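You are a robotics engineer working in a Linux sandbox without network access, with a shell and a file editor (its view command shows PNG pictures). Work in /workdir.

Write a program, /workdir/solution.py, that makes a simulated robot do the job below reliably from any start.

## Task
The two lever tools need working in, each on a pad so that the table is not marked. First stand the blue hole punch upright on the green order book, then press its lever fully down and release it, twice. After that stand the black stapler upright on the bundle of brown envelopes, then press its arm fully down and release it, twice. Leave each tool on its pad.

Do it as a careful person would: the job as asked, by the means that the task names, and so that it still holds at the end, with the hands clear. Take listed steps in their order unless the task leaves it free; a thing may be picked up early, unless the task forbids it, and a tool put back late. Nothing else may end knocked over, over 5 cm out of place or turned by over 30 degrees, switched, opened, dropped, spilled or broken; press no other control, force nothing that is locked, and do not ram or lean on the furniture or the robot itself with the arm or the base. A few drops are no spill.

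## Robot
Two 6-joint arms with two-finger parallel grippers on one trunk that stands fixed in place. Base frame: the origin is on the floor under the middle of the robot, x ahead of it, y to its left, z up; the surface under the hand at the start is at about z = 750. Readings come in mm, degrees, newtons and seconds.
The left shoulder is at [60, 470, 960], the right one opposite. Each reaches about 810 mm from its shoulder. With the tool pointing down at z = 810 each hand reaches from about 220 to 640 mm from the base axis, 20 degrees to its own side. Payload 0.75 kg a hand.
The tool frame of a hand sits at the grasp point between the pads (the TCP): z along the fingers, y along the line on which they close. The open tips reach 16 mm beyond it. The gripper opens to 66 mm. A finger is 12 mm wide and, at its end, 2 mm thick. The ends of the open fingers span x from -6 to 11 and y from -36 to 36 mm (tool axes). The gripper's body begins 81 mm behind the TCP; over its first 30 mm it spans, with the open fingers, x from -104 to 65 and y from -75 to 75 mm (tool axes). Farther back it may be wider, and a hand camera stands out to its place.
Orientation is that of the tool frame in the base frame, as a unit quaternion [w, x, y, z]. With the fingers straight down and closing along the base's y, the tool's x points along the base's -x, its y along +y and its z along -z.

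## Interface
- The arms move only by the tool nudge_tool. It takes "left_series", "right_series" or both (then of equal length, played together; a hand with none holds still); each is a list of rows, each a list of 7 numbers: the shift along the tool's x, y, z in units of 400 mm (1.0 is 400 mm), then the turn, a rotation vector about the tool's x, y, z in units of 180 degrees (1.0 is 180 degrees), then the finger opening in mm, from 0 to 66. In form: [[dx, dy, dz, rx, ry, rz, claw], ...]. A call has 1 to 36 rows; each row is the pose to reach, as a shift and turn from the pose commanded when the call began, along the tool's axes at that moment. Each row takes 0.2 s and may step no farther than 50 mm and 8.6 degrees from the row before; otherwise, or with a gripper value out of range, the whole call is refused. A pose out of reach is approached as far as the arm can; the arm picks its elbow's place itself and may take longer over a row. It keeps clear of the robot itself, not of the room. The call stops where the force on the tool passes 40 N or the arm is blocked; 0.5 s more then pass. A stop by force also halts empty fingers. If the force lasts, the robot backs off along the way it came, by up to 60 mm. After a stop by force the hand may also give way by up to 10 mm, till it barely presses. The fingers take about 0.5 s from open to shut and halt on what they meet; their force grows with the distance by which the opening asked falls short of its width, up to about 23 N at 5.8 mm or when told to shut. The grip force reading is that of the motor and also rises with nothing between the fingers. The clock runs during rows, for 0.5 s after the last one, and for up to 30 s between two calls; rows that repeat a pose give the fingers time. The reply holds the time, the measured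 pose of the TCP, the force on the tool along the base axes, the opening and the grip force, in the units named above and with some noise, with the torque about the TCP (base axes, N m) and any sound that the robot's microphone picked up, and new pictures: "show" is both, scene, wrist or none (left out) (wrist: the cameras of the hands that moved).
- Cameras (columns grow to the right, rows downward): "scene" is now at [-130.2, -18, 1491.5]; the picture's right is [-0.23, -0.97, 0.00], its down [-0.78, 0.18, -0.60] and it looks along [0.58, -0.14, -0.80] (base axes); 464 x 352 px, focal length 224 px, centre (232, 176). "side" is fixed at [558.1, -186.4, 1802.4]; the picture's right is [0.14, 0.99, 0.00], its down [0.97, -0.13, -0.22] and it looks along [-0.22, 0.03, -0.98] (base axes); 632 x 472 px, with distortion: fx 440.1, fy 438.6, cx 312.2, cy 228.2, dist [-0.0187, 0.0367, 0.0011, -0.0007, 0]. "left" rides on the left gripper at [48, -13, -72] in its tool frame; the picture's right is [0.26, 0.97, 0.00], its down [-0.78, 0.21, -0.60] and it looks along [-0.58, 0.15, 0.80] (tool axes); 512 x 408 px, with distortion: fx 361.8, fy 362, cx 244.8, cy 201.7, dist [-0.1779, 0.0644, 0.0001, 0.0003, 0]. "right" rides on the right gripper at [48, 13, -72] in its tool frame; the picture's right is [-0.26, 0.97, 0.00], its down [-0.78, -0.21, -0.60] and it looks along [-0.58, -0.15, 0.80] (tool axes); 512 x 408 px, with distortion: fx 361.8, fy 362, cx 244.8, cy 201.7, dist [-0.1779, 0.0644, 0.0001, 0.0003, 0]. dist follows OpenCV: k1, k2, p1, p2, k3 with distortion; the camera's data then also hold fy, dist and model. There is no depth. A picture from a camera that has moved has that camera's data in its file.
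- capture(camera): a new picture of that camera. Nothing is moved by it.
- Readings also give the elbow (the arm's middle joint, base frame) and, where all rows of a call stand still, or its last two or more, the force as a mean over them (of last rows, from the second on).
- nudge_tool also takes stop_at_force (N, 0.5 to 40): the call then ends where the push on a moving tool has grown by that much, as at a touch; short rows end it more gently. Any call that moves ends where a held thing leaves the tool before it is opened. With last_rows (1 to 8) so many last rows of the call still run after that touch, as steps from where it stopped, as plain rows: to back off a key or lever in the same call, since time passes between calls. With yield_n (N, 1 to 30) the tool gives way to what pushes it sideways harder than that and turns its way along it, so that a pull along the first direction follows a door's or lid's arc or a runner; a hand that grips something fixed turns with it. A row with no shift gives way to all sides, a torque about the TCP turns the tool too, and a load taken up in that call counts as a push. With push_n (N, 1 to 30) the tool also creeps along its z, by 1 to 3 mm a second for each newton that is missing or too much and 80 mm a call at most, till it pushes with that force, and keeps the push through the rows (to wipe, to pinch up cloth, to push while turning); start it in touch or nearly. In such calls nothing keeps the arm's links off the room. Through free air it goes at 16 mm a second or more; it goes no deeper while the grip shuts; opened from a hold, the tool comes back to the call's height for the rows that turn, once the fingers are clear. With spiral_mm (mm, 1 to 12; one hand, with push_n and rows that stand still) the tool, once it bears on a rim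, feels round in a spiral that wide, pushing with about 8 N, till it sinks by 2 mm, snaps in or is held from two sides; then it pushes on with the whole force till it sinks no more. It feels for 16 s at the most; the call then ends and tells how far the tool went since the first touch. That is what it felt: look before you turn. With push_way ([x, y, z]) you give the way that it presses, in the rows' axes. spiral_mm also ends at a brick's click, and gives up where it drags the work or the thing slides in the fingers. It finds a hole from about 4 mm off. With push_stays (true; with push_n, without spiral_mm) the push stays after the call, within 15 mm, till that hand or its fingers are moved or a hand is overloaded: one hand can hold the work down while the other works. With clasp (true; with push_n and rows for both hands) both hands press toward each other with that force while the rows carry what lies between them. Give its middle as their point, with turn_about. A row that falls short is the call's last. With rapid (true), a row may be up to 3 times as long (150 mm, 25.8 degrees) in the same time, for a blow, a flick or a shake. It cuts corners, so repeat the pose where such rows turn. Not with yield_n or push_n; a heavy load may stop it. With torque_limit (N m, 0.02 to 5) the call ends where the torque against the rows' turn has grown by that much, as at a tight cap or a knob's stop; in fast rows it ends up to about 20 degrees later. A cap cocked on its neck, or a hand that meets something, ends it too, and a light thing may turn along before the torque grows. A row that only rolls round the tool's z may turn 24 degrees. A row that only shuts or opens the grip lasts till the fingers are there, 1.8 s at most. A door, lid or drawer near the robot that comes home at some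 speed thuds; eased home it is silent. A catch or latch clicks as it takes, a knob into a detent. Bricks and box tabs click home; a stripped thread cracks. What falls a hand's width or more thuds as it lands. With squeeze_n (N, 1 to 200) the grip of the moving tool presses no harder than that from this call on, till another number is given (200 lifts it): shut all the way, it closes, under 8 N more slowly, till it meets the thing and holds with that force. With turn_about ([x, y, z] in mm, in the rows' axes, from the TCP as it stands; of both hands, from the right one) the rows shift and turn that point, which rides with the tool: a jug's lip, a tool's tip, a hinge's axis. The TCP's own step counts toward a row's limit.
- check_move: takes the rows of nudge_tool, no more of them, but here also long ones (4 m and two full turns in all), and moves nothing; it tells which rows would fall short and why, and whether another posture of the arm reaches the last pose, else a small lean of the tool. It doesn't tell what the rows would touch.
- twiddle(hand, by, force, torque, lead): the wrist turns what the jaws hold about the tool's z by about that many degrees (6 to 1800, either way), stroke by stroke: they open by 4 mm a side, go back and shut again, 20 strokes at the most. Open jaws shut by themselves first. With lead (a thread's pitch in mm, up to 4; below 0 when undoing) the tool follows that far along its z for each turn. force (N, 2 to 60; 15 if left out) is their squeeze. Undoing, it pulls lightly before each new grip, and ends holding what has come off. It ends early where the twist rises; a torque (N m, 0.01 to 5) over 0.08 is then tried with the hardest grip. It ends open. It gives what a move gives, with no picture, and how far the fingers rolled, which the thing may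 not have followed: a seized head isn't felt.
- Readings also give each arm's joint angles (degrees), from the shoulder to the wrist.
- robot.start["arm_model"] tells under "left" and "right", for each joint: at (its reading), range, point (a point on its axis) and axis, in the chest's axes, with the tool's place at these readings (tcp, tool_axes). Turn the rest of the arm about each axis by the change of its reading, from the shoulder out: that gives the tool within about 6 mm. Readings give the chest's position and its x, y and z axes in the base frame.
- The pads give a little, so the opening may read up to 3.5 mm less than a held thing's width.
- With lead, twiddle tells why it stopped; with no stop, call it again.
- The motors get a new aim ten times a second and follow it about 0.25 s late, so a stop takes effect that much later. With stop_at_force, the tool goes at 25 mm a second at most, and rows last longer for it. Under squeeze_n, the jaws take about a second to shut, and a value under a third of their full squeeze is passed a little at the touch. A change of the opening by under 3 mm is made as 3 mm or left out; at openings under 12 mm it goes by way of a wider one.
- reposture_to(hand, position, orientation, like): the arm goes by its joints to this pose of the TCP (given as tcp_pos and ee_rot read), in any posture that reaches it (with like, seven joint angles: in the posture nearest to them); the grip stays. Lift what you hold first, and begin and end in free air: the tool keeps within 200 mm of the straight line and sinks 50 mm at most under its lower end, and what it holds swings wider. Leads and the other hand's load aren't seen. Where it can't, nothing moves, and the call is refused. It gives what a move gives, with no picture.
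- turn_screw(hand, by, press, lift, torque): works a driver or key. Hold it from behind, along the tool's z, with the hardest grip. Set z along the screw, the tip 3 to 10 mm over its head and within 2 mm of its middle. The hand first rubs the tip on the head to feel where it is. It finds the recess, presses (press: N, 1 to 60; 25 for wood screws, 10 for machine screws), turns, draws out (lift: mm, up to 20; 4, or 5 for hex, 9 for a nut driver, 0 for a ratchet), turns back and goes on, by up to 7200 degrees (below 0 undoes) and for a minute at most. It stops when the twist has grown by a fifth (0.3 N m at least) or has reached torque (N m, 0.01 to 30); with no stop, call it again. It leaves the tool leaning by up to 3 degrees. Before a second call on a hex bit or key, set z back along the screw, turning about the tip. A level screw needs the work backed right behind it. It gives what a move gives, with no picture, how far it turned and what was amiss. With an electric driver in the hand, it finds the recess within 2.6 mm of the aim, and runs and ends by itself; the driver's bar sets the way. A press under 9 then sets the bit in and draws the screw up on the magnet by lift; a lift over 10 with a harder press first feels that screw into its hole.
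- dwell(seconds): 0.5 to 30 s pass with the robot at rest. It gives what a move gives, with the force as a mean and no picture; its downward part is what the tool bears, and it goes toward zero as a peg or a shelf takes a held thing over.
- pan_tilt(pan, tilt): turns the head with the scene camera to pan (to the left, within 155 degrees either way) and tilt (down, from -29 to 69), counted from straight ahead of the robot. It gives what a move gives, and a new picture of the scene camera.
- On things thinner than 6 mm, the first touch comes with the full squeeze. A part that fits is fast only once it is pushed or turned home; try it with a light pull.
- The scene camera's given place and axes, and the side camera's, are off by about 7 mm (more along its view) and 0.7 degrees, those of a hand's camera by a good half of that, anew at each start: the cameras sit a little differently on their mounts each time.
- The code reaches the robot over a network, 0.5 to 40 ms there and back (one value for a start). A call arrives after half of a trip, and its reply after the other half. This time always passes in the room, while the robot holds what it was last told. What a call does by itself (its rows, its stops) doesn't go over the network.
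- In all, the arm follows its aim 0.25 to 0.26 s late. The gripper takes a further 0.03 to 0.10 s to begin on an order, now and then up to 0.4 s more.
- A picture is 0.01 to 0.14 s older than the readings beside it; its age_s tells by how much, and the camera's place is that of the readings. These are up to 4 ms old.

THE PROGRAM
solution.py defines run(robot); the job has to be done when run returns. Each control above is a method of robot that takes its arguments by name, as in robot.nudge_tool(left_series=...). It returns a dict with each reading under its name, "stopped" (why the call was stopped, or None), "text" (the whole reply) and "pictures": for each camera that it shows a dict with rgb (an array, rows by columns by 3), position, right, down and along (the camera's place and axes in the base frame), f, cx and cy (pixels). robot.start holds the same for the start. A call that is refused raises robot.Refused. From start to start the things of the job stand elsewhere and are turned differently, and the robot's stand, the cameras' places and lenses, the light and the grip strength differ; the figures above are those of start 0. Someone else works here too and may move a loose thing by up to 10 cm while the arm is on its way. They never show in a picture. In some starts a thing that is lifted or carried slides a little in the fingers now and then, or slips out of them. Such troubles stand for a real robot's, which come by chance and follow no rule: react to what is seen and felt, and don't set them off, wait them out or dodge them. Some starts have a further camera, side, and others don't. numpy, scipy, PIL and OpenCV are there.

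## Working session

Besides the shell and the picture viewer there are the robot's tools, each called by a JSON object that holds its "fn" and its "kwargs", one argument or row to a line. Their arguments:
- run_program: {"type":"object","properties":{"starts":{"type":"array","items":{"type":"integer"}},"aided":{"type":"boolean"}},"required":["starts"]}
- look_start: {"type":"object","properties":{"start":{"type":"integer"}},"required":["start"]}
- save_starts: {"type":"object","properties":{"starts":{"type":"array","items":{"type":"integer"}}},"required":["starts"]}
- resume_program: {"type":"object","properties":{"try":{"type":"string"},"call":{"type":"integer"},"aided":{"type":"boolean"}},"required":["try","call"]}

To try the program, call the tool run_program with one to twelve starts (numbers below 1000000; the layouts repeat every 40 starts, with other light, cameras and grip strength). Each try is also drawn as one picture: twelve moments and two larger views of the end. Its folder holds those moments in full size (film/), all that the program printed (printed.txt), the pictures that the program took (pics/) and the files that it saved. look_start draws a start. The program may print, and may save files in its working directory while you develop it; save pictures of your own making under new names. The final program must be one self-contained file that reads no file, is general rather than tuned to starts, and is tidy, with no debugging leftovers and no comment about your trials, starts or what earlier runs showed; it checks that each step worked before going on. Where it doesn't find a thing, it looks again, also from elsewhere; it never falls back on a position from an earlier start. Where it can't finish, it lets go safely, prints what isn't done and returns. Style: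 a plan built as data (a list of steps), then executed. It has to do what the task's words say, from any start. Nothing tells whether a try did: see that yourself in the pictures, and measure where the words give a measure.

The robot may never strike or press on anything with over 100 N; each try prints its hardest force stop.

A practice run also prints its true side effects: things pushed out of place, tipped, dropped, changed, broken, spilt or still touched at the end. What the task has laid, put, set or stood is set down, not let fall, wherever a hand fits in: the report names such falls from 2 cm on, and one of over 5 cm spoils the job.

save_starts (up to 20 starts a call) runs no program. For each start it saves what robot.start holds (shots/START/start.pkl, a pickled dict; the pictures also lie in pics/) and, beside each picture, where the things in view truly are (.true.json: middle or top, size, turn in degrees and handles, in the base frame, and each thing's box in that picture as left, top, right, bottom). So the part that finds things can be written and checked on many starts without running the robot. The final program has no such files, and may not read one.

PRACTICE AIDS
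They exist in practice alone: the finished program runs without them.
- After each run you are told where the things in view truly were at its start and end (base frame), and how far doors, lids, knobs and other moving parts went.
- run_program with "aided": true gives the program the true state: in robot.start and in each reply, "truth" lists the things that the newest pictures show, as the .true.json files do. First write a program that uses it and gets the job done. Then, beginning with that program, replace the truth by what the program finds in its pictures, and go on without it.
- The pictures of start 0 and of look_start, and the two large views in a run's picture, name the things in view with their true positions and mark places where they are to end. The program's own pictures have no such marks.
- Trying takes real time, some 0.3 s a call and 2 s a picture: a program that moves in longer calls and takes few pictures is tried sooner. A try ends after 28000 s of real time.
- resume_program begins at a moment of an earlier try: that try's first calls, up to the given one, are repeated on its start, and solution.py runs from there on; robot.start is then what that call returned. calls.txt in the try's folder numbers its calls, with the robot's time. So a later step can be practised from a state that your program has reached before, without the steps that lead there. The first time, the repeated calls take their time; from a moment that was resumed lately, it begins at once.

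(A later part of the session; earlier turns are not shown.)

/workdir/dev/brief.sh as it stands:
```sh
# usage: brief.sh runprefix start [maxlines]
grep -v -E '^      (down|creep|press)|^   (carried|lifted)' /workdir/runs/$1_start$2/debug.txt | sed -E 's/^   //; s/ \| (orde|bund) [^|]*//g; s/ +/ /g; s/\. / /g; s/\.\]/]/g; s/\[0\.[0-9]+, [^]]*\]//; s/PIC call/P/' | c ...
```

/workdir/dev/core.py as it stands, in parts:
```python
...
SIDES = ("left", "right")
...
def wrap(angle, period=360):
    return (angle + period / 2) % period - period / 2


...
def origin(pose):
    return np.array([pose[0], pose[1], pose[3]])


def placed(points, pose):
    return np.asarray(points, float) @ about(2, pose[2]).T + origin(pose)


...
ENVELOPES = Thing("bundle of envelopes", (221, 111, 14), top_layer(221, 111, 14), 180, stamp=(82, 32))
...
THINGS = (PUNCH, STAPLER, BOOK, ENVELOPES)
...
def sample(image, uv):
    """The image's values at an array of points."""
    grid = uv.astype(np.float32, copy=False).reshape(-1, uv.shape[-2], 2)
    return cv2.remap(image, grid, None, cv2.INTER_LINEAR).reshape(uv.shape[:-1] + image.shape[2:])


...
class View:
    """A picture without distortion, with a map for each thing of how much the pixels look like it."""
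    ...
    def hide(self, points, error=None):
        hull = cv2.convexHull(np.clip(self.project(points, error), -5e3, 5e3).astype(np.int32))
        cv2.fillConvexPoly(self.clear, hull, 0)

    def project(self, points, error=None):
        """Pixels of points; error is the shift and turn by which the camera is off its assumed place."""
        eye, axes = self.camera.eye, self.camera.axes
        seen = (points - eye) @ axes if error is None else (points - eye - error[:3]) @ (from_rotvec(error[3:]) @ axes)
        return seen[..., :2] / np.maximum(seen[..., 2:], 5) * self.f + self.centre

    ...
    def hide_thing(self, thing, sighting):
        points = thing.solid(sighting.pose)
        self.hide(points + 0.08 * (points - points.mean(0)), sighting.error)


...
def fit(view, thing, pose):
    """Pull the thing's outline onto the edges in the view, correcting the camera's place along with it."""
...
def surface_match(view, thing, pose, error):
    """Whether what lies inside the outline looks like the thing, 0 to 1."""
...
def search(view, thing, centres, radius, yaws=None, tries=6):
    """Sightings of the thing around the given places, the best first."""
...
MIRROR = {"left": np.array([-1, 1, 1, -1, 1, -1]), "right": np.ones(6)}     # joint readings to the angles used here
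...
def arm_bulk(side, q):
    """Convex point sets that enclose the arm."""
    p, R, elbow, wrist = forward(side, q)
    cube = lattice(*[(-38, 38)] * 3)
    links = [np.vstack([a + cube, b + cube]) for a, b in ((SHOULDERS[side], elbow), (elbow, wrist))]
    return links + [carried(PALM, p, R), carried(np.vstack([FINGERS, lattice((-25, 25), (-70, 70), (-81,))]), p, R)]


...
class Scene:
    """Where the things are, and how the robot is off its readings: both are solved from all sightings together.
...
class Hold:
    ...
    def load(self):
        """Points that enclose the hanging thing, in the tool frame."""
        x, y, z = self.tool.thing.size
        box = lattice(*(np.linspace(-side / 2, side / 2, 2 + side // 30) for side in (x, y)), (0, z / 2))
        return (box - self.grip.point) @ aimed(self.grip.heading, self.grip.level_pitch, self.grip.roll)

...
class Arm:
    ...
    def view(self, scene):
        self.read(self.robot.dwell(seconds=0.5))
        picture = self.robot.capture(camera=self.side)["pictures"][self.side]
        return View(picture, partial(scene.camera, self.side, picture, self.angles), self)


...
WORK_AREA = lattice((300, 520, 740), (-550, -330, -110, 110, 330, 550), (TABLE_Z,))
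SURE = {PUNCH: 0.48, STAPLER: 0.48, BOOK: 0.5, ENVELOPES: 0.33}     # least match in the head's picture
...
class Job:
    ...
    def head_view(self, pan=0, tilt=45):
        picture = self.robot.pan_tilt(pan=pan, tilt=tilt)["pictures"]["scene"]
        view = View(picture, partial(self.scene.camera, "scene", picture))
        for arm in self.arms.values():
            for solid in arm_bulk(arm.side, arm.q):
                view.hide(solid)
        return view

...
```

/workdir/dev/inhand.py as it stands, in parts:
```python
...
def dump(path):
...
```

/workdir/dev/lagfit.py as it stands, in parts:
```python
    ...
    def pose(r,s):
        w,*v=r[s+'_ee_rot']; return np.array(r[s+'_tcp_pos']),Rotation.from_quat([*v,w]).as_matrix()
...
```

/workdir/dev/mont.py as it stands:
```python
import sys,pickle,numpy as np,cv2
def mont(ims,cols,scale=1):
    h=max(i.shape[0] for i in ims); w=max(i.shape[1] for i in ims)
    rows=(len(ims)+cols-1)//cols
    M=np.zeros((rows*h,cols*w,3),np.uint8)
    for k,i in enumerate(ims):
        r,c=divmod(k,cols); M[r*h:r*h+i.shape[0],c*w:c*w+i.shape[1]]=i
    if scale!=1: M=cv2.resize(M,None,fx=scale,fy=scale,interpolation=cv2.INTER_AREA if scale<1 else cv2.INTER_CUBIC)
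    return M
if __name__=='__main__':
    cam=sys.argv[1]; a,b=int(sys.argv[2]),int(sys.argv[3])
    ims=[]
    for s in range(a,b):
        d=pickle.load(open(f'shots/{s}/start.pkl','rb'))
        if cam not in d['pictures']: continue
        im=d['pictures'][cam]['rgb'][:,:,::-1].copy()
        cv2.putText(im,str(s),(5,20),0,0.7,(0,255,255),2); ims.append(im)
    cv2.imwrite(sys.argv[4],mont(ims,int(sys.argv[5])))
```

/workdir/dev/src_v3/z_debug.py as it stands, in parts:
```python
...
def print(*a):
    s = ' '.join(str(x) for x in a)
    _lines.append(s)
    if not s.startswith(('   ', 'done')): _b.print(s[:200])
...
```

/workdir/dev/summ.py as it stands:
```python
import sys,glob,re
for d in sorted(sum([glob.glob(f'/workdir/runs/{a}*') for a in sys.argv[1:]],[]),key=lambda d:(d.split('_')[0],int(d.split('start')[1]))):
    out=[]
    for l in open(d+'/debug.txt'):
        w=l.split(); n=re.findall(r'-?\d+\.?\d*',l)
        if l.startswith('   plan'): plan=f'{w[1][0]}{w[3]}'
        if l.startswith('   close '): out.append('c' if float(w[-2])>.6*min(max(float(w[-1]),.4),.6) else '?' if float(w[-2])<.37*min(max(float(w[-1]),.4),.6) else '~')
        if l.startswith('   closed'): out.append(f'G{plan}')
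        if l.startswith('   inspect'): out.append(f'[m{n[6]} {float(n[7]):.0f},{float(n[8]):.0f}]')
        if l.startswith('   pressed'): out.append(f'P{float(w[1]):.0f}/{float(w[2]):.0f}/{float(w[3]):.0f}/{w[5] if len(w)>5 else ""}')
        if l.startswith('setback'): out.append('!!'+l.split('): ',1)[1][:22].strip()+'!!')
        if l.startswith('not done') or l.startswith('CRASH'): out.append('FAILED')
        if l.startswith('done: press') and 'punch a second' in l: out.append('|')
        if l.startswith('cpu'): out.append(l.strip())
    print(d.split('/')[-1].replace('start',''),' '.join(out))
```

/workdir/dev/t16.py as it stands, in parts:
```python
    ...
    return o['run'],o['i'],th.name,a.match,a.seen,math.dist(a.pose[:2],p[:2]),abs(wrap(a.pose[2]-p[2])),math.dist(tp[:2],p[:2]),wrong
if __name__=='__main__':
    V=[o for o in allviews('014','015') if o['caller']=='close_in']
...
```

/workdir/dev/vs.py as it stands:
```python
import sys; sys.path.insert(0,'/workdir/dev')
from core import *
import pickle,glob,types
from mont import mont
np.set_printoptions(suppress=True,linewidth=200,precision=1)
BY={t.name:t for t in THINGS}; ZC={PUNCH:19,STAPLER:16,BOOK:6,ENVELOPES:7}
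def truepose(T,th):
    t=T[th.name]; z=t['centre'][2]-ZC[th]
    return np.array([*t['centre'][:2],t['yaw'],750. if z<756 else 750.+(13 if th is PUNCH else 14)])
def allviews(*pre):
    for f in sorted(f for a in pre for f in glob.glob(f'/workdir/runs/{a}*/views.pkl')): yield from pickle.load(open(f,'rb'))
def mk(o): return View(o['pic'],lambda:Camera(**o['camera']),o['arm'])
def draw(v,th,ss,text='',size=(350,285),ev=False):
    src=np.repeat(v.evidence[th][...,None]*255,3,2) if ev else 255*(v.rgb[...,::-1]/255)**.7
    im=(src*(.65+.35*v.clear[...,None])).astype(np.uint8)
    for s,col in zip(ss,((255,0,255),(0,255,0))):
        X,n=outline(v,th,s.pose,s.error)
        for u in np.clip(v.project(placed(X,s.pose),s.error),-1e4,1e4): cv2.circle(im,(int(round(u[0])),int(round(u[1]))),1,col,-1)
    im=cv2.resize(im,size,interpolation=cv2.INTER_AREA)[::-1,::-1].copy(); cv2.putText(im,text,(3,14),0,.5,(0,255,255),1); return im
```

```bash
cd /workdir/dev; python summ.py 017; sh brief.sh 017 100 | sed -n '/done: press the hole punch a second/,$p' | head -90
```

```text
017_89 ? ? Gr17 [m13 3,-3] P20/-12/20/24 P20/-12/19/28 | c Gl90 c Gr47 [m24 -0,4] P16/-11/13/25 P16/-11/13/22 cpu 36
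017_93 c Gr64 !!the fingers missed the!! c Gr54 [m16 8,2] P19/-17/19/27 P20/-16/19/29 | c Gl90 [m34 1,2] P12/-13/14/26 P15/-13/14/27 cpu 32
017_94 c Gr64 [m-1 23,2] c Gr17 [m12 -10,2] P19/-16/20/29 P20/-17/20/31 | c Gl65 [m23 -7,-3] P15/-13/12/24 P13/-13/13/23 cpu 26
017_96 ~ c Gr24 [m15 12,1] P19/-17/18/27 P19/-17/18/28 | c Gl55 [m19 -12,-0] P15/-14/13/20 P14/-14/13/20 cpu 24
017_98 c Gr64 [m12 23,2] P19/-14/19/26 P18/-13/19/28 | ? c Gl47 [m30 7,-4] P13/-13/13/21 P15/-13/12/21 cpu 23
017_100 c Gr33 [m18 3,4] P20/-17/20/29 P20/-16/20/29 | c Gl75 ? !!the stapler isn't wher!! c Gr75 [m30 -2,-6] P14/-25/14/23 P11/-26/14/23 !!can't find the stapler!! !!can't find the stapler!! !!can't find the stapler!! !!can't find the stapler!! !!can't find the stapler!! !!can't find the stapler!! FAILED cpu 707
017_101 c Gr44 [m13 8,-4] P19/-18/19/29 P19/-18/18/29 | ? ? Gl32 [m20 -11,-0] P15/-10/12/22 P15/-11/12/20 cpu 22
017_102 c Gr17 [m17 2,-0] P15/-18/19/27 P20/-18/19/27 | c Gl55 [m17 -12,2] P14/-14/13/20 P17/-14/13/21 cpu 21
017_103 c Gr54 [m14 14,2] P23/-18/20/31 P18/-18/20/32 | ? ? Gl43 [m20 -2,-9] P10/-11/13/19 P15/-11/13/19 cpu 23
017_104 c Gr64 [m3 19,-0] P21/-15/19/25 P20/-14/18/23 | c Gl55 [m33 0,-3] P14/-11/13/24 P15/-11/13/22 [m0 21,1] c Gr24 [m17 3,7] cpu 25
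017_105 ? c Gr54 !!stopped in row 5 (righ!! c Gr33 [m17 9,-2] P20/-14/18/26 P18/-14/18/25 | c Gl65 [m35 -1,-1] P17/-15/14/25 P11/-15/14/27 cpu 40
017_118 c Gr17 [m21 1,1] P18/-17/19/29 P20/-17/19/30 | c Gl75 [m30 7,4] P8/-17/13/25 P3/-18/13/25 !!the lever of the stapl!! [m27 9,0] P13/-16/13/24 cpu 30
done: press the hole punch a second time
P 127 ['left'] hole 624,-268,782 -6 t0| stap 316,202,766 114 t0
look bundle of envelopes [ 573 -297 11 750] 0.01  0.91
look bundle of envelopes [ 615 -539 -1 750] 0.32  0.61
glance hole punch [ 642 -254 -7 763] 0.18 1.0
glance order book [ 615 -237 85 750] 0.09 0.72
P 130 ['left'] hole 624,-268,782 -6 t0| stap 316,202,766 114 t0
look stapler [329 204 112 750] 0.46  1.0
P 133 ['left'] hole 624,-268,782 -6 t0| stap 316,202,766 114 t0
look stapler [320 201 114 750] 0.75  1.0
plan left 180 75 0 [398 -5 90 750] 4.0 [-42 18 126 -16 24 39] [-51 48 64 -11 57 44] z [20 20 20 20 20 20]
P 139 ['left'] hole 624,-268,782 -6 t0| stap 316,202,766 114 t0
close 42 [-5 7 -1] 0.68 0.61
closed 32.6 [ 1.9 -1.8 0.1]
set [396.8 -7.1 783.6] [-1.2 -3.8 6.6] 8.7 32.0
P 174 ['right'] hole 624,-268,782 -6 t0| stap 391,-5,766 90 t0
look bundle of envelopes [ 569 -498 -12 750] 0.01  0.67
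look bundle of envelopes [ 546 -586 160 750] 0.05  0.71
P 177 ['right'] hole 624,-268,782 -6 t0| stap 391,-5,766 90 t0
look bundle of envelopes [ 572 -486 -3 750] 0.0  0.67
look bundle of envelopes [ 485 -375 161 750] 0.04  0.73
P 180 ['right'] hole 624,-268,782 -6 t0| stap 391,-5,766 90 t0
look stapler [388 3 91 750] 0.54  1.0
P 183 ['right'] hole 624,-268,782 -6 t0| stap 391,-5,766 90 t0
look stapler [389 3 91 750] 0.55  1.0
plan right 0 65 0 [ 565 -475 8 764] 1.1 [ 50 45 76 24 42 -57] [ -2 24 101 8 30 -16] z [20 20 20 40 61 61 61 61 61 61 61 61 61]
P 189 ['right'] hole 624,-268,782 -6 t0| stap 353,-89,766 96 t0
close 42 [ 9 3 13] -0.0 0.61
P 194 ['right'] hole 624,-268,782 -6 t0| stap 353,-89,766 96 t0
look stapler [350 -80 98 750] 0.33  0.32
look stapler [350 -80 98 750] 0.33  0.32
P 197 ['right'] hole 624,-268,782 -6 t0| stap 353,-89,766 96 t0
look stapler [350 -81 97 750] 0.39  0.37
look stapler [350 -81 97 750] 0.39  0.37
setback (stand the stapler on the envelopes): the stapler isn't where it was
P 201 266.6 ['scene'] hole 624,-268,782 -6 t0| stap 353,-89,766 96 t0
survey hole punch [ 647 -269 -9 750] 0.67 1.0
survey stapler [361 -84 96 750] 0.76 1.0
survey order book [ 622 -266 83 750] 0.63 0.81
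survey bundle of envelopes [ 591 -328 2 750] 0.44 0.59
P 205 ['right'] hole 624,-268,782 -6 t0| stap 353,-89,766 96 t0
look stapler [352 -82 97 750] 0.56  1.0
plan right 0 75 0 [ 590 -329 2 764] 3.2 [ 49 34 95 17 42 -60] [16 33 73 -4 60 16] z [ 54 61 61 63 84 105 112 112 112]
P 211 ['right'] hole 624,-268,782 -6 t0| stap 353,-89,766 96 t0
close 42 [ 1 -0 0] 0.65 0.58
closed 33.2 [0.4 1.3 0.7]
P 224 304.0 ['scene'] hole 624,-268,782 -6 t0| stap 464,-211,850 50 t0
pad [-2 2 5 0] 0.29 0.31 0.37
P 226 308.6 ['scene'] hole 624,-268,782 -6 t0| stap 585,-336,876 1 t0
pad [ 0 -65 -7 0] 0.12 0.29 0.8
P 228 311.9 ['scene'] hole 624,-268,782 -6 t0| stap 583,-401,846 -7 t0
pad [-1 1 0 0] 0.3 0.3 0.73
set [ 594.9 -395.3 793.6] [ 2.4 -1.7 6.6] 11.3 33.2
P 264 ['right'] hole 624,-268,782 -6 t0| stap 587,-400,769 -6 t1
look stapler [ 589 -398 -6 764] 0.35  1.0
look stapler [ 589 -398 -6 764] 0.35  1.0
glance hole punch [ 628 -258 -5 763] 0.77 0.61
glance order book [ 621 -263 84 750] 0.69 0.48
glance bundle of envelopes [ 593 -408 -15 750] 0.02 0.67
look bundle of envelopes [ 593 -408 -15 750] 0.02  0.67
look bundle of envelopes [ 567 -510 163 750] 0.03  0.67
inspect [ 591 -393 -6 750] 0 0 margin 30 off [-2 -6 -0 14]
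done: stand the stapler on the envelopes
P 267 ['right'] hole 624,-268,782 -6 t0| stap 587,-400,769 -6 t1
look stapler [ 603 -395 -4 764] 0.27  1.0
look stapler [ 603 -395 -4 764] 0.27  1.0
P 270 ['right'] hole 624,-268,782 -6 t0| stap 587,-400,769 -6 t1
look stapler [ 590 -397 -6 764] 0.34  1.0
look stapler [ 590 -397 -6 764] 0.34  1.0
glance hole punch [ 627 -260 -5 763] 0.32 0.37
glance order book [ 621 -266 84 750] 0.64 0.44
glance bundle of envelopes [ 608 -310 -10 750] -0.0 0.05
!! call 287 nudge_tool 371.2 ['heard: thud'] 
pressed 13.8 -25.4 13.8 20.5 23 True
done: press the stapler a first time
P 296 ['right'] hole 624,-268,782 -6 t0| stap 589,-401,768 -6 t1
look stapler [ 605 -395 -5 764] 0.27  1.0
look stapler [ 605 -395 -5 764] 0.27  1.0
P 299 ['right'] hole 624,-268,782 -6 t0| stap 589,-401,768 -6 t1
look stapler [ 592 -398 -6 764] 0.33  1.0
look stapler [ 592 -398 -6 764] 0.33  1.0
glance hole punch [ 627 -260 -5 763] 0.31 0.35
glance order book [ 621 -266 84 750] 0.63 0.43
glance bundle of envelopes [ 611 -299 -16 750] -0.0 0.04
pressed 11.0 -25.5 13.7 21.3 23 False
done: press the stapler a second time
P 324 412.1 ['scene'] hole 624,-268,782 -6 t0| stap 592,-401,768 -7 t1
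survey hole punch [ 646 -270 -7 750] 0.67 1.0
survey stapler
survey order book [ 622 -267 83 750] 0.64 0.81
```

View /workdir/runs/017_start100/film.png

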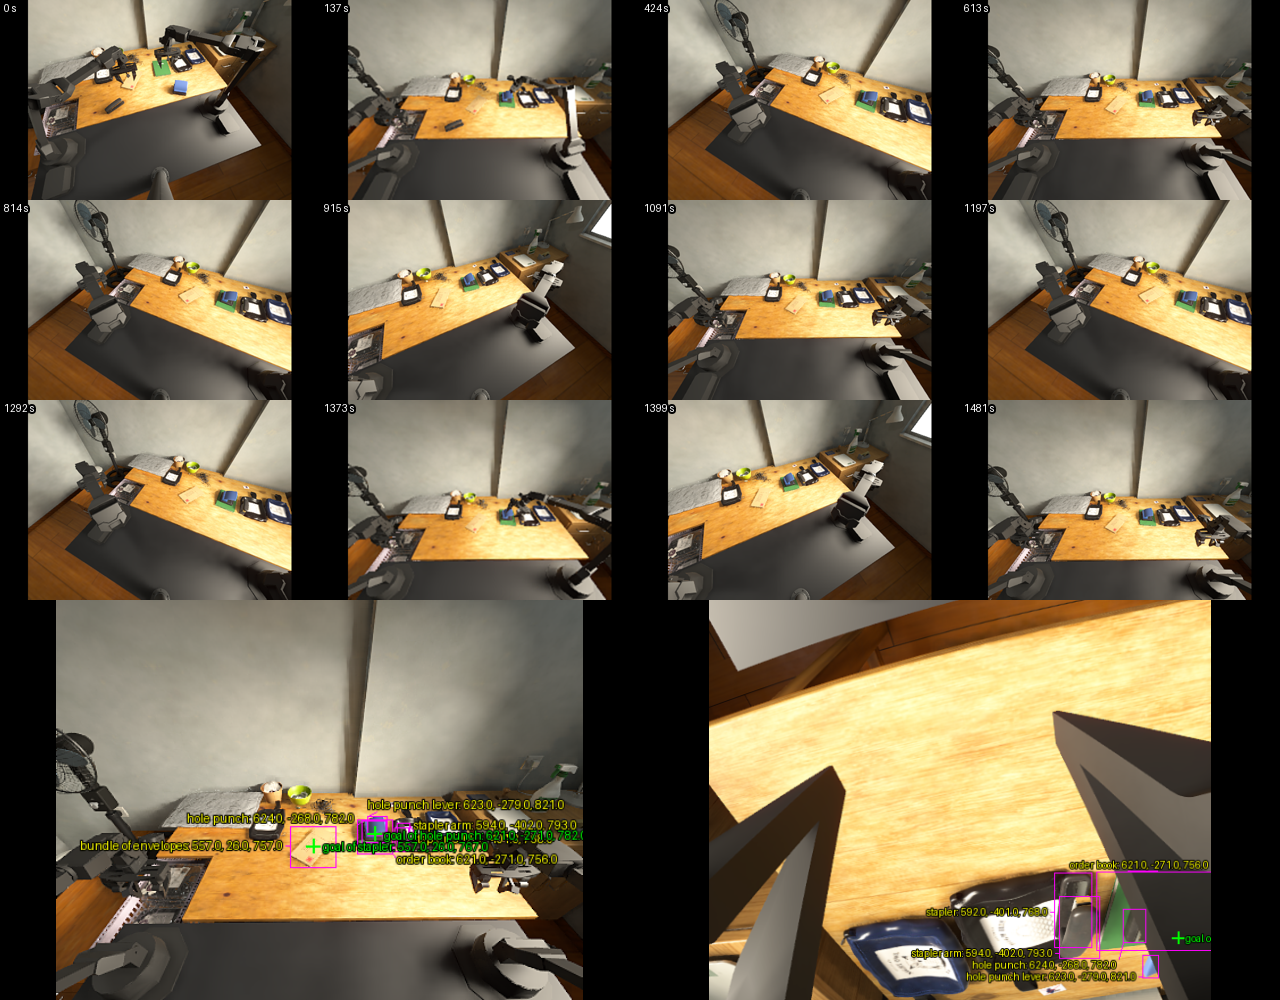

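```bash
cd /workdir/dev; sh brief.sh 017 100 1 22; cat > t17.py <<'E'
from vs import *
L=pickle.load(open('/workdir/runs/017_start100/log.pkl','rb'))
idx=[i for i,(n,k,r) in enumerate(L) if n=='pan_tilt'][0]
pic=L[idx][2]['pictures']['scene']; sc=Scene()
v=View(pic,partial(sc.camera,'scene',pic))
T={t['name']:t for t in L[idx][2]['truth']}
tp=truepose(T,ENVELOPES); s=fit(v,ENVELOPES,tp); print(tp,s.pose,s.match*100,surface_match(v,ENVELOPES,s.pose,s.error))
for x in search(v,ENVELOPES,WORK_AREA,112,tries=12): print(x.pose,x.match*100,x.seen*100)
a=v.rgb[220:480,180:860,::-1].astype(np.uint8); b=(np.repeat(v.evidence[ENVELOPES][220:480,180:860,None],3,2)*255).astype(np.uint8)
cv2.imwrite('m1.png',cv2.resize(np.vstack([a,b]),None,fx=1.6,fy=1.6))
u=v.project(placed([[0,0,14],[30,0,14],[0,90,0],[0,-90,0],[150,0,0],[-150,0,0]],s.pose),s.error); print(sample(v.rgb,u))
E
python t17.py
```

```text
P 5 8.2 ['scene'] hole 315,-343,769 62 t0| stap 316,202,766 114 t0
survey hole punch
survey stapler [333 207 114 750] 0.81 1.0
survey order book [ 626 -266 84 750] 0.74 1.0
survey bundle of envelopes [ 605 -333 1 750] 0.37 0.6
P 8 20.5 ['scene'] hole 315,-343,769 62 t0| stap 316,202,766 114 t0
survey hole punch
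P 9 24.9 ['scene'] hole 315,-343,769 62 t0| stap 316,202,766 114 t0
survey hole punch [ 331 -345 60 750] 0.5 1.0
done: find the tools and the pads
P 16 ['right'] hole 315,-343,769 62 t0| stap 316,202,766 114 t0
look order book [ 615 -256 86 750] 0.83  0.62
glance bundle of envelopes [ 626 -323 -2 750] 0.04 0.32
P 19 ['right'] hole 315,-343,769 62 t0| stap 316,202,766 114 t0
look hole punch [ 326 -341 63 750] 0.73  1.0
glance order book [ 636 -265 84 750] 0.88 1.0
glance bundle of envelopes [ 616 -322 -4 750] 0.01 0.57
P 22 ['right'] hole 315,-343,769 62 t0| stap 316,202,766 114 t0
look hole punch [ 308 -329 64 750] 0.62  1.0
plan right 90 33 90 [ 618 -265 354 763] 4.5 [ 6 40 99 27 93 -69] [ 2 50 66 66 72 -20] z [51 51 51 51 51 51 51 44]
P 30 ['right'] hole 315,-343,769 62 t0| stap 316,202,766 114 t0
close 42 [ 2 0 -4] 0.61 0.59
[557.  26. 146. 750.] [569.7  29.8 147.1 750. ] 27.756562614866397 0.75755170413426
[ 248.1 -255.3   63.3  750. ] 22.039243460964308 61.25000000000001
[ 820.9 -120.2   67.4  750. ] 17.576965764061885 100.0
[ 542.3 -656.3   87.1  750. ] 17.46656286554878 100.0
[ 604.3 -397.3   -4.9  750. ] 16.480893084238943 100.0
[496.6  14.5  57.1 750. ] 16.055209444256274 100.0
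[ 803.5 -407.6   93.1  750. ] 14.927629126244609 100.0
[ 807.7 -212.8   88.1  750. ] 14.771695701993782 100.0
[ 802.7 -355.3   92.2  750. ] 14.586036103632708 100.0
[ 802.7 -355.6   92.2  750. ] 14.411148328455889 100.0
[ 795.7 -308.2   52.6  750. ] 13.403551403359405 100.0
[ 851.6 -373.4    3.9  750. ] 12.842274557658925 100.0
[ 455.3 -330.7   92.3  750. ] 6.1906877957973725 100.0
[[250.4 244.9 172.3]
 [247.8 243.6 167. ]
 [252.4 249.6 148.8]
 [251.9 232.8 121. ]
 [254.8 211.   95.8]
 [254.8 254.6 181.8]]
```

View /workdir/dev/m1.png

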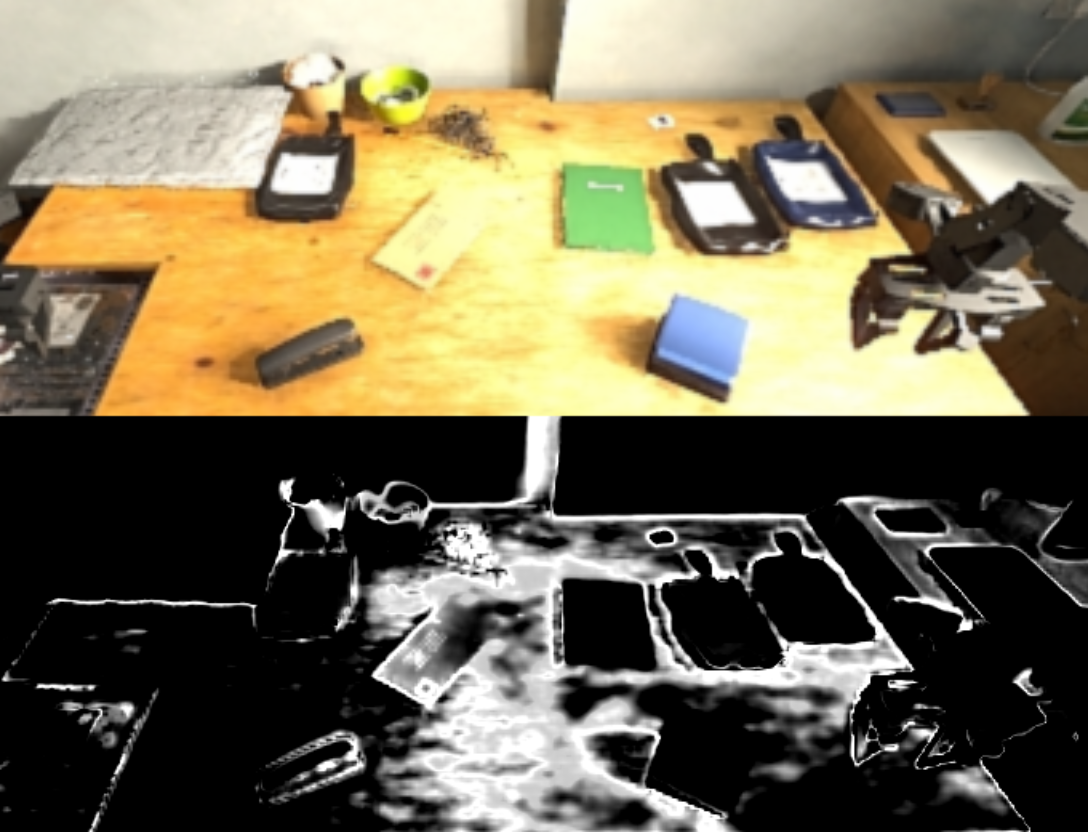

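```bash
cd /workdir; ls shots | sort -n | tr '\n' ' '; echo; cd dev; cat > t18.py <<'E'
import pickle,glob,numpy as np
def clipped(rgb):
    r,g,b=np.moveaxis(rgb.astype(float)+8,2,0)
    wood=(r>g-3)&(g>b)&(np.log(r/b)>.25)&(r>110)
    return (rgb[...,0][wood]>=248).mean(),(rgb[...,1][wood]>=240).mean()
R={}
for f in glob.glob('/workdir/shots/*/start.pkl'):
    s=pickle.load(open(f,'rb')); R[int(f.split('/')[-2])]=[clipped(s['pictures'][c]['rgb']) for c in('scene','left','right')]
for f in glob.glob('/workdir/runs/01[67]*/log.pkl'):
    s=pickle.load(open(f,'rb'))[0][2]; R[int(f.split('/')[-2].split('start')[1])]=[clipped(s['pictures'][c]['rgb']) for c in('scene','left','right')]
print(len(R))
for k in sorted(R,key=lambda k:-R[k][0][0]-R[k][0][1])[:16]: print(k,(np.array(R[k])*100).round().ravel())
E
python t18.py
```

```text
0 1 2 3 4 5 6 7 8 9 10 11 12 13 14 15 16 17 18 19 20 21 22 23 24 25 26 27 28 29 30 31 32 33 34 35 36 37 38 39 
64
100 [53. 30.  4.  0. 74. 27.]
2 [40. 12.  4.  0.  1.  0.]
25 [42.  5. 27.  0.  0.  1.]
10 [32.  0. 30.  0.  0.  0.]
88 [30.  1. 38. 10. 58.  1.]
118 [27.  4.  0.  0. 76. 11.]
23 [22.  0.  1.  0.  0.  0.]
14 [20.  0.  9.  0. 84. 62.]
98 [21.  0.  5.  0.  0.  0.]
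34 [16.  0.  0.  0.  0.  0.]
18 [13.  0. 21.  0.  0.  0.]
93 [12.  0.  0.  0. 16.  0.]
12 [10.  0.  0.  0. 14.  0.]
5 [8. 0. 0. 0. 0. 0.]
85 [ 8.  0. 43.  0.  0.  0.]
105 [6. 0. 0. 0. 0. 0.]
```

{"fn": "save_starts", "kwargs": {
  "starts": [1000,1001,1002,1003,1004,1005,1006,1007,1008,1009,1010,1011,1012,1013,1014,1015,1016,1017,1018,1019]
}}

```text
shots/1000: start.pkl, pics/000_scene.true.json, pics/000_right.true.json, pics/000_left.true.json, pics/000_side.true.json
shots/1001: start.pkl, pics/000_scene.true.json, pics/000_right.true.json, pics/000_left.true.json, pics/000_side.true.json
shots/1002: start.pkl, pics/000_scene.true.json, pics/000_right.true.json, pics/000_left.true.json, pics/000_side.true.json
shots/1003: start.pkl, pics/000_scene.true.json, pics/000_right.true.json, pics/000_left.true.json, pics/000_side.true.json
shots/1004: start.pkl, pics/000_scene.true.json, pics/000_right.true.json, pics/000_left.true.json, pics/000_side.true.json
shots/1005: start.pkl, pics/000_scene.true.json, pics/000_right.true.json, pics/000_left.true.json, pics/000_side.true.json
shots/1006: start.pkl, pics/000_scene.true.json, pics/000_right.true.json, pics/000_left.true.json, pics/000_side.true.json
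shots/1007: start.pkl, pics/000_scene.true.json, pics/000_right.true.json, pics/000_left.true.json, pics/000_side.true.json
shots/1008: start.pkl, pics/000_scene.true.json, pics/000_right.true.json, pics/000_left.true.json, pics/000_side.true.json
shots/1009: start.pkl, pics/000_scene.true.json, pics/000_right.true.json, pics/000_left.true.json, pics/000_side.true.json
shots/1010: start.pkl, pics/000_scene.true.json, pics/000_right.true.json, pics/000_left.true.json, pics/000_side.true.json
shots/1011: start.pkl, pics/000_scene.true.json, pics/000_right.true.json, pics/000_left.true.json, pics/000_side.true.json
shots/1012: start.pkl, pics/000_scene.true.json, pics/000_right.true.json, pics/000_left.true.json, pics/000_side.true.json
shots/1013: start.pkl, pics/000_scene.true.json, pics/000_right.true.json, pics/000_left.true.json, pics/000_side.true.json
shots/1014: start.pkl, pics/000_scene.true.json, pics/000_right.true.json, pics/000_left.true.json, pics/000_side.true.json
shots/1015: start.pkl, pics/000_scene.true.json, pics/000_right.true.json, pics/000_left.true.json, pics/000_side.true.json
shots/1016: start.pkl, pics/000_scene.true.json, pics/000_right.true.json, pics/000_left.true.json, pics/000_side.true.json
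shots/1017: start.pkl, pics/000_scene.true.json, pics/000_right.true.json, pics/000_left.true.json, pics/000_side.true.json
shots/1018: start.pkl, pics/000_scene.true.json, pics/000_right.true.json, pics/000_left.true.json, pics/000_side.true.json
shots/1019: start.pkl, pics/000_scene.true.json, pics/000_right.true.json, pics/000_left.true.json, pics/000_side.true.json
```

{"fn": "save_starts", "kwargs": {
  "starts": [1020,1021,1022,1023,1024,1025,1026,1027,1028,1029,1030,1031,1032,1033,1034,1035,1036,1037,1038,1039]
}}

```text
shots/1020: start.pkl, pics/000_scene.true.json, pics/000_right.true.json, pics/000_left.true.json, pics/000_side.true.json
shots/1021: start.pkl, pics/000_scene.true.json, pics/000_right.true.json, pics/000_left.true.json, pics/000_side.true.json
shots/1022: start.pkl, pics/000_scene.true.json, pics/000_right.true.json, pics/000_left.true.json, pics/000_side.true.json
shots/1023: start.pkl, pics/000_scene.true.json, pics/000_right.true.json, pics/000_left.true.json, pics/000_side.true.json
shots/1024: start.pkl, pics/000_scene.true.json, pics/000_right.true.json, pics/000_left.true.json, pics/000_side.true.json
shots/1025: start.pkl, pics/000_scene.true.json, pics/000_right.true.json, pics/000_left.true.json, pics/000_side.true.json
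shots/1026: start.pkl, pics/000_scene.true.json, pics/000_right.true.json, pics/000_left.true.json, pics/000_side.true.json
shots/1027: start.pkl, pics/000_scene.true.json, pics/000_right.true.json, pics/000_left.true.json, pics/000_side.true.json
shots/1028: start.pkl, pics/000_scene.true.json, pics/000_right.true.json, pics/000_left.true.json, pics/000_side.true.json
shots/1029: start.pkl, pics/000_scene.true.json, pics/000_right.true.json, pics/000_left.true.json, pics/000_side.true.json
shots/1030: start.pkl, pics/000_scene.true.json, pics/000_right.true.json, pics/000_left.true.json, pics/000_side.true.json
shots/1031: start.pkl, pics/000_scene.true.json, pics/000_right.true.json, pics/000_left.true.json, pics/000_side.true.json
shots/1032: start.pkl, pics/000_scene.true.json, pics/000_right.true.json, pics/000_left.true.json, pics/000_side.true.json
shots/1033: start.pkl, pics/000_scene.true.json, pics/000_right.true.json, pics/000_left.true.json, pics/000_side.true.json
shots/1034: start.pkl, pics/000_scene.true.json, pics/000_right.true.json, pics/000_left.true.json, pics/000_side.true.json
shots/1035: start.pkl, pics/000_scene.true.json, pics/000_right.true.json, pics/000_left.true.json, pics/000_side.true.json
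shots/1036: start.pkl, pics/000_scene.true.json, pics/000_right.true.json, pics/000_left.true.json, pics/000_side.true.json
shots/1037: start.pkl, pics/000_scene.true.json, pics/000_right.true.json, pics/000_left.true.json, pics/000_side.true.json
shots/1038: start.pkl, pics/000_scene.true.json, pics/000_right.true.json, pics/000_left.true.json, pics/000_side.true.json
shots/1039: start.pkl, pics/000_scene.true.json, pics/000_right.true.json, pics/000_left.true.json, pics/000_side.true.json
```

{"fn": "save_starts", "kwargs": {
  "starts": [1040,1041,1042,1043,1044,1045,1046,1047,1048,1049,1050,1051,1052,1053,1054,1055,1056,1057,1058,1059]
}}

```text
shots/1040: start.pkl, pics/000_scene.true.json, pics/000_right.true.json, pics/000_left.true.json, pics/000_side.true.json
shots/1041: start.pkl, pics/000_scene.true.json, pics/000_right.true.json, pics/000_left.true.json, pics/000_side.true.json
shots/1042: start.pkl, pics/000_scene.true.json, pics/000_right.true.json, pics/000_left.true.json, pics/000_side.true.json
shots/1043: start.pkl, pics/000_scene.true.json, pics/000_right.true.json, pics/000_left.true.json, pics/000_side.true.json
shots/1044: start.pkl, pics/000_scene.true.json, pics/000_right.true.json, pics/000_left.true.json, pics/000_side.true.json
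shots/1045: start.pkl, pics/000_scene.true.json, pics/000_right.true.json, pics/000_left.true.json, pics/000_side.true.json
shots/1046: start.pkl, pics/000_scene.true.json, pics/000_right.true.json, pics/000_left.true.json, pics/000_side.true.json
shots/1047: start.pkl, pics/000_scene.true.json, pics/000_right.true.json, pics/000_left.true.json, pics/000_side.true.json
shots/1048: start.pkl, pics/000_scene.true.json, pics/000_right.true.json, pics/000_left.true.json, pics/000_side.true.json
shots/1049: start.pkl, pics/000_scene.true.json, pics/000_right.true.json, pics/000_left.true.json, pics/000_side.true.json
shots/1050: start.pkl, pics/000_scene.true.json, pics/000_right.true.json, pics/000_left.true.json, pics/000_side.true.json
shots/1051: start.pkl, pics/000_scene.true.json, pics/000_right.true.json, pics/000_left.true.json, pics/000_side.true.json
shots/1052: start.pkl, pics/000_scene.true.json, pics/000_right.true.json, pics/000_left.true.json, pics/000_side.true.json
shots/1053: start.pkl, pics/000_scene.true.json, pics/000_right.true.json, pics/000_left.true.json, pics/000_side.true.json
shots/1054: start.pkl, pics/000_scene.true.json, pics/000_right.true.json, pics/000_left.true.json, pics/000_side.true.json
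shots/1055: start.pkl, pics/000_scene.true.json, pics/000_right.true.json, pics/000_left.true.json, pics/000_side.true.json
shots/1056: start.pkl, pics/000_scene.true.json, pics/000_right.true.json, pics/000_left.true.json, pics/000_side.true.json
shots/1057: start.pkl, pics/000_scene.true.json, pics/000_right.true.json, pics/000_left.true.json, pics/000_side.true.json
shots/1058: start.pkl, pics/000_scene.true.json, pics/000_right.true.json, pics/000_left.true.json, pics/000_side.true.json
shots/1059: start.pkl, pics/000_scene.true.json, pics/000_right.true.json, pics/000_left.true.json, pics/000_side.true.json
```

{"fn": "save_starts", "kwargs": {
  "starts": [1060,1061,1062,1063,1064,1065,1066,1067,1068,1069,1070,1071,1072,1073,1074,1075,1076,1077,1078,1079]
}}

```text
shots/1060: start.pkl, pics/000_scene.true.json, pics/000_right.true.json, pics/000_left.true.json, pics/000_side.true.json
shots/1061: start.pkl, pics/000_scene.true.json, pics/000_right.true.json, pics/000_left.true.json, pics/000_side.true.json
shots/1062: start.pkl, pics/000_scene.true.json, pics/000_right.true.json, pics/000_left.true.json, pics/000_side.true.json
shots/1063: start.pkl, pics/000_scene.true.json, pics/000_right.true.json, pics/000_left.true.json, pics/000_side.true.json
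shots/1064: start.pkl, pics/000_scene.true.json, pics/000_right.true.json, pics/000_left.true.json, pics/000_side.true.json
shots/1065: start.pkl, pics/000_scene.true.json, pics/000_right.true.json, pics/000_left.true.json, pics/000_side.true.json
shots/1066: start.pkl, pics/000_scene.true.json, pics/000_right.true.json, pics/000_left.true.json, pics/000_side.true.json
shots/1067: start.pkl, pics/000_scene.true.json, pics/000_right.true.json, pics/000_left.true.json, pics/000_side.true.json
shots/1068: start.pkl, pics/000_scene.true.json, pics/000_right.true.json, pics/000_left.true.json, pics/000_side.true.json
shots/1069: start.pkl, pics/000_scene.true.json, pics/000_right.true.json, pics/000_left.true.json, pics/000_side.true.json
shots/1070: start.pkl, pics/000_scene.true.json, pics/000_right.true.json, pics/000_left.true.json, pics/000_side.true.json
shots/1071: start.pkl, pics/000_scene.true.json, pics/000_right.true.json, pics/000_left.true.json, pics/000_side.true.json
shots/1072: start.pkl, pics/000_scene.true.json, pics/000_right.true.json, pics/000_left.true.json, pics/000_side.true.json
shots/1073: start.pkl, pics/000_scene.true.json, pics/000_right.true.json, pics/000_left.true.json, pics/000_side.true.json
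shots/1074: start.pkl, pics/000_scene.true.json, pics/000_right.true.json, pics/000_left.true.json, pics/000_side.true.json
shots/1075: start.pkl, pics/000_scene.true.json, pics/000_right.true.json, pics/000_left.true.json, pics/000_side.true.json
shots/1076: start.pkl, pics/000_scene.true.json, pics/000_right.true.json, pics/000_left.true.json, pics/000_side.true.json
shots/1077: start.pkl, pics/000_scene.true.json, pics/000_right.true.json, pics/000_left.true.json, pics/000_side.true.json
shots/1078: start.pkl, pics/000_scene.true.json, pics/000_right.true.json, pics/000_left.true.json, pics/000_side.true.json
shots/1079: start.pkl, pics/000_scene.true.json, pics/000_right.true.json, pics/000_left.true.json, pics/000_side.true.json
```

```bash
cd /workdir/dev; python t18.py; ls -la ../solution.py; grep -c "" ../solution.py
```

```text
144
100 [53. 30.  4.  0. 74. 27.]
1061 [53. 22. 50.  8. 66. 15.]
1028 [65. 10.  6.  0. 15.  0.]
2 [40. 12.  4.  0.  1.  0.]
25 [42.  5. 27.  0.  0.  1.]
1040 [35.  6.  0.  0.  2.  0.]
1038 [33.  0.  0.  0. 11.  0.]
10 [32.  0. 30.  0.  0.  0.]
1060 [29.  3.  0.  0. 19.  1.]
88 [30.  1. 38. 10. 58.  1.]
1016 [27.  4. 36.  4. 69. 36.]
118 [27.  4.  0.  0. 76. 11.]
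23 [22.  0.  1.  0.  0.  0.]
1045 [19.  2. 37.  2. 70. 23.]
14 [20.  0.  9.  0. 84. 62.]
98 [21.  0.  5.  0.  0.  0.]
-rw-r--r-- 1 agent agent 76742 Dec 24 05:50 ../solution.py
1532
```

```bash
cd /workdir/dev; ls ../shots/1000 ../shots/1000/pics; python - <<'E'
import json,pickle
j=json.load(open('/workdir/shots/1000/pics/000_scene.true.json')); print(type(j), str(j)[:600])
E
cat > heads.py <<'E'
# collects head pictures with the truth and the arms' angles
import sys; sys.path.insert(0,'/workdir/dev')
import pickle,glob,json,numpy as np
from core import MIRROR,SIDES
out=[]
def q(r): return {s:np.delete(r[s+'_joint angles'],2)*MIRROR[s] for s in SIDES}
for f in sorted(glob.glob('/workdir/shots/*/start.pkl')):
    s=pickle.load(open(f,'rb')); j=json.load(open(f.replace('start.pkl','pics/000_scene.true.json')))
    j=j if isinstance(j,list) else j.get('things',j)
    out.append(dict(name='s'+f.split('/')[-2],pic=s['pictures']['scene'],q=q(s),truth={t['name']:t for t in j}))
seen=set()
for f in sorted(glob.glob('/workdir/runs/0[1-9][0-9]_*/log.pkl'),reverse=True):
    n=f.split('/')[-2]; st=n.split('start')[1]
    if st in seen: continue
    L=pickle.load(open(f,'rb'))
    for name,kw,r in L:
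        if name=='pan_tilt' and not isinstance(r,str) and r.get('truth'):
            seen.add(st); out.append(dict(name='r'+st,pic=r['pictures']['scene'],q=q(r),truth={t['name']:t for t in r['truth']})); break
pickle.dump(out,open('heads.pkl','wb')); print(len(out))
E
python heads.py
python - <<'E'
import sys; sys.path.insert(0,'/workdir/dev')
from vs import *
L=pickle.load(open('/workdir/runs/017_start100/log.pkl','rb')); sc=Scene()
for i,(n,k,r) in enumerate(L[:420]):
    if n=='pan_tilt':
        pic=r['pictures']['scene']; v=View(pic,partial(sc.camera,'scene',pic))
        print(i,k,[sample(cv2.blur(v.rgb,(9,9)),v.project(np.array([p])))[0].round() for p in ([400,300,750],[400,60,750],[620,-271,763])], round(pic['rgb'].mean()))
E
```

```text
../shots/1000:
pics
start.pkl

../shots/1000/pics:
000_left.json
000_left.png
000_left.true.json
000_right.json
000_right.png
000_right.true.json
000_scene.json
000_scene.png
000_scene.true.json
000_side.json
000_side.png
000_side.true.json
<class 'dict'> {'time_s': 0.0, 'things': [{'name': 'hole punch', 'centre': [350.0, -402.0, 769.0], 'size': [115.0, 105.0, 38.0], 'yaw': -7.0, 'tilt': 0, 'foot_top_z': [750.0, 788.0], 'box': [267, 128, 297, 152]}, {'name': 'order book', 'centre': [615.0, -286.0, 756.0], 'size': [155.0, 210.0, 13.0], 'yaw': 92.0, 'tilt': 0, 'foot_top_z': [750.0, 763.0], 'box': [217, 88, 260, 124]}, {'name': 'hole punch lever', 'centre': [349.0, -412.0, 808.0], 'handles': [[345.0, -438.0, 822.0]], 'moves': 'turns', 'axis': [0.99, -0.13, 0.0], 'pivot': [354.0, -373.0, 784.0], 'now': -0.0, 'shut_open': [0.0, 16.0], 'box': [273, 1
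184
5 {'pan': 0, 'tilt': 45} [array([253., 174.,  68.], dtype=float32), array([252., 214., 106.], dtype=float32), array([139., 223., 121.], dtype=float32)] 137
8 {'pan': 25, 'tilt': 52} [array([253., 185.,  72.], dtype=float32), array([253., 238., 132.], dtype=float32), array([140., 224., 123.], dtype=float32)] 142
9 {'pan': -25, 'tilt': 52} [array([252., 177.,  68.], dtype=float32), array([251., 220., 112.], dtype=float32), array([139., 223., 122.], dtype=float32)] 127
43 {'pan': 0, 'tilt': 45} [array([253., 177.,  68.], dtype=float32), array([252., 220., 113.], dtype=float32), array([120., 194., 106.], dtype=float32)] 138
45 {'pan': 0, 'tilt': 45} [array([253., 181.,  70.], dtype=float32), array([252., 221., 113.], dtype=float32), array([112., 163.,  93.], dtype=float32)] 139
201 {'pan': 0, 'tilt': 45} [array([253., 185.,  72.], dtype=float32), array([252., 201.,  95.], dtype=float32), array([107., 120., 132.], dtype=float32)] 137
224 {'pan': 0, 'tilt': 45} [array([252., 178.,  69.], dtype=float32), array([252., 237., 132.], dtype=float32), array([140., 131., 120.], dtype=float32)] 137
226 {'pan': 0, 'tilt': 45} [array([253., 183.,  71.], dtype=float32), array([252., 228., 121.], dtype=float32), array([ 99., 108., 115.], dtype=float32)] 138
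228 {'pan': 0, 'tilt': 45} [array([253., 185.,  71.], dtype=float32), array([252., 222., 114.], dtype=float32), array([ 82.,  93., 104.], dtype=float32)] 139
324 {'pan': 0, 'tilt': 45} [array([253., 184.,  72.], dtype=float32), array([252., 215., 107.], dtype=float32), array([106., 119., 131.], dtype=float32)] 138
327 {'pan': 25, 'tilt': 52} [array([252., 191.,  76.], dtype=float32), array([253., 239., 134.], dtype=float32), array([ 98., 102., 105.], dtype=float32)] 143
328 {'pan': -25, 'tilt': 52} [array([252., 183.,  70.], dtype=float32), array([251., 222., 114.], dtype=float32), array([104., 118., 148.], dtype=float32)] 127
329 {'pan': 0, 'tilt': 36} [array([254., 190.,  76.], dtype=float32), array([251., 228., 120.], dtype=float32), array([106., 123., 132.], dtype=float32)] 142
364 {'pan': 0, 'tilt': 45} [array([253., 185.,  72.], dtype=float32), array([252., 214., 106.], dtype=float32), array([104., 115., 131.], dtype=float32)] 137
367 {'pan': 25, 'tilt': 52} [array([252., 191.,  76.], dtype=float32), array([253., 239., 133.], dtype=float32), array([ 98., 105., 107.], dtype=float32)] 143
368 {'pan': -25, 'tilt': 52} [array([252., 183.,  70.], dtype=float32), array([251., 219., 111.], dtype=float32), array([104., 121., 151.], dtype=float32)] 127
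369 {'pan': 0, 'tilt': 36} [array([253., 190.,  75.], dtype=float32), array([252., 228., 122.], dtype=float32), array([102., 116., 130.], dtype=float32)] 142
403 {'pan': 0, 'tilt': 45} [array([253., 186.,  73.], dtype=float32), array([253., 216., 108.], dtype=float32), array([107., 117., 133.], dtype=float32)] 137
406 {'pan': 25, 'tilt': 52} [array([252., 191.,  76.], dtype=float32), array([253., 239., 133.], dtype=float32), array([109., 112., 111.], dtype=float32)] 143
407 {'pan': -25, 'tilt': 52} [array([252., 182.,  70.], dtype=float32), array([251., 219., 111.], dtype=float32), array([103., 118., 150.], dtype=float32)] 127
408 {'pan': 0, 'tilt': 36} [array([253., 190.,  75.], dtype=float32), array([252., 228., 121.], dtype=float32), array([102., 115., 128.], dtype=float32)] 142
```

```bash
cd /workdir/dev; cat > hb.py <<'E'
# head-view benchmark: per thing, the match at the true pose, and the best right and wrong sightings of the search
from vs import *
import multiprocessing as mp
H=pickle.load(open('/workdir/dev/heads.pkl','rb'))
def hview(h):
    sc=Scene(); v=View(h['pic'],partial(sc.camera,'scene',h['pic']))
    for s in SIDES:
        for solid in arm_bulk(s,h['q'][s]): v.hide(solid)
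    return v
ONLY=[BY[n] for n in BY if len(sys.argv)<3 or n[:4] in sys.argv[2]]
def one(k):
    cv2.setNumThreads(1); h=H[k]; v=hview(h); out={}
    for th in THINGS:
        if th.name not in h['truth']: continue
        tp=truepose(h['truth'],th); at=fit(v,th,tp)
        ok=lambda s:math.dist(s.pose[:2],tp[:2])<42 and abs(wrap(s.pose[2]-tp[2],180))<15
        if th in ONLY:
            ss=search(v,th,WORK_AREA,112,tries=12)
            w=max((s for s in ss if not ok(s)),key=lambda s:s.match,default=None)
            out[th.name]=dict(at=at.match*ok(at),seen=at.seen,right=max([s.match for s in ss if ok(s)]+[0]),wrong=w.match if w else 0,wpose=w.pose if w else None,pose=at.pose,error=at.error)
        if ok(at) and at.match>SURE[th]: v.hide_thing(th,at)
    return out
def report(R):
    for th in ONLY:
        r=[(H[k]['name'],x[th.name]) for k,x in enumerate(R) if th.name in x]
        vis=[(n,x) for n,x in r if x['seen']>.85]
        print(th.name,len(r),'visible',len(vis),'right pct',np.percentile([x['right'] for n,x in vis],[0,3,10,25,50]).round(2)*100,'wrong pct',np.percentile([x['wrong'] for n,x in r],[50,90,97,100]).round(2)*100)
        print('  missed',[(n,int(x['at']*100),int(x['right']*100)) for n,x in vis if x['right']<=SURE[th]])
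        print('  fooled',[(n,int(x['right']*100),int(x['wrong']*100)) for n,x in r if x['wrong']>max(SURE[th],x['right'])])
if __name__=='__main__':
    with mp.Pool(2) as P: R=P.map(one,range(len(H)),chunksize=4)
    pickle.dump(R,open(sys.argv[1],'wb')); report(R)
E
time python hb.py hb0.pkl
```

```text
Still running in the background as job /tmp/bash_jobs.1000/30026bfd825e (pid 8071).
```

```bash
cat /tmp/bash_jobs.1000/30026bfd825e/stdout /tmp/bash_jobs.1000/30026bfd825e/stderr; cd /workdir/dev; cat > t19.py <<'E'
import sys
from hb import *
R=pickle.load(open(sys.argv[1],'rb')); th=ENVELOPES
r=sorted((x[th.name]['right'],k) for k,x in enumerate(R) if th.name in x and x[th.name]['seen']>.85)[:18]
ims=[]
for m,k in r:
    v=hview(H[k]); tp=truepose(H[k]['truth'],th); u=v.project(origin(tp)).astype(int)
    sl=(slice(max(u[1]-55,0),u[1]+55),slice(u[0]-75,u[0]+75))
    a=v.rgb[sl][...,::-1].astype(np.uint8); b=(np.repeat((v.evidence[th]*(.5+.5*v.clear))[sl][...,None],3,2)*255).astype(np.uint8)
    im=cv2.resize(np.hstack([a,b]),(450,165)); cv2.putText(im,'%s %.2f'%(H[k]['name'],m),(3,14),0,.5,(255,0,0),1); ims.append(im)
cv2.imwrite('m1.png',np.vstack([np.hstack(ims[i:i+3]) for i in range(0,18,3)]))
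E
python t19.py hb0.pkl
```

```text
hole punch 184 visible 169 right pct [36. 52. 59. 67. 74.] wrong pct [51. 62. 66. 74.]
  missed [('s1061', 35, 35), ('s29', 43, 44), ('r100', 42, 44)]
  fooled []
stapler 184 visible 178 right pct [ 0. 20. 62. 74. 80.] wrong pct [44. 59. 63. 67.]
  missed [('s1000', 40, 42), ('s1003', 41, 41), ('s1004', 44, 44), ('s1016', 7, 7), ('s1025', 10, 10), ('s1040', 5, 10), ('s1061', 1, 0), ('s1064', 10, 10), ('s1076', 41, 41), ('s16', 8, 8), ('s37', 47, 47)]
  fooled [('s1003', 41, 58), ('s1004', 44, 57), ('s1016', 7, 56), ('s1057', 58, 67), ('s1076', 41, 60), ('s11', 49, 55), ('s16', 8, 52)]
order book 184 visible 124 right pct [75. 82. 84. 86. 88.] wrong pct [41. 54. 58. 63.]
  missed []
  fooled []
bundle of envelopes 184 visible 100 right pct [ 0. 44. 50. 56. 59.] wrong pct [21. 34. 36. 52.]
  missed [('s2', 18, 0), ('r100', 27, 0)]
  fooled [('r100', 0, 37)]

real	12m47.858s
user	23m47.669s
sys	0m9.520s
```

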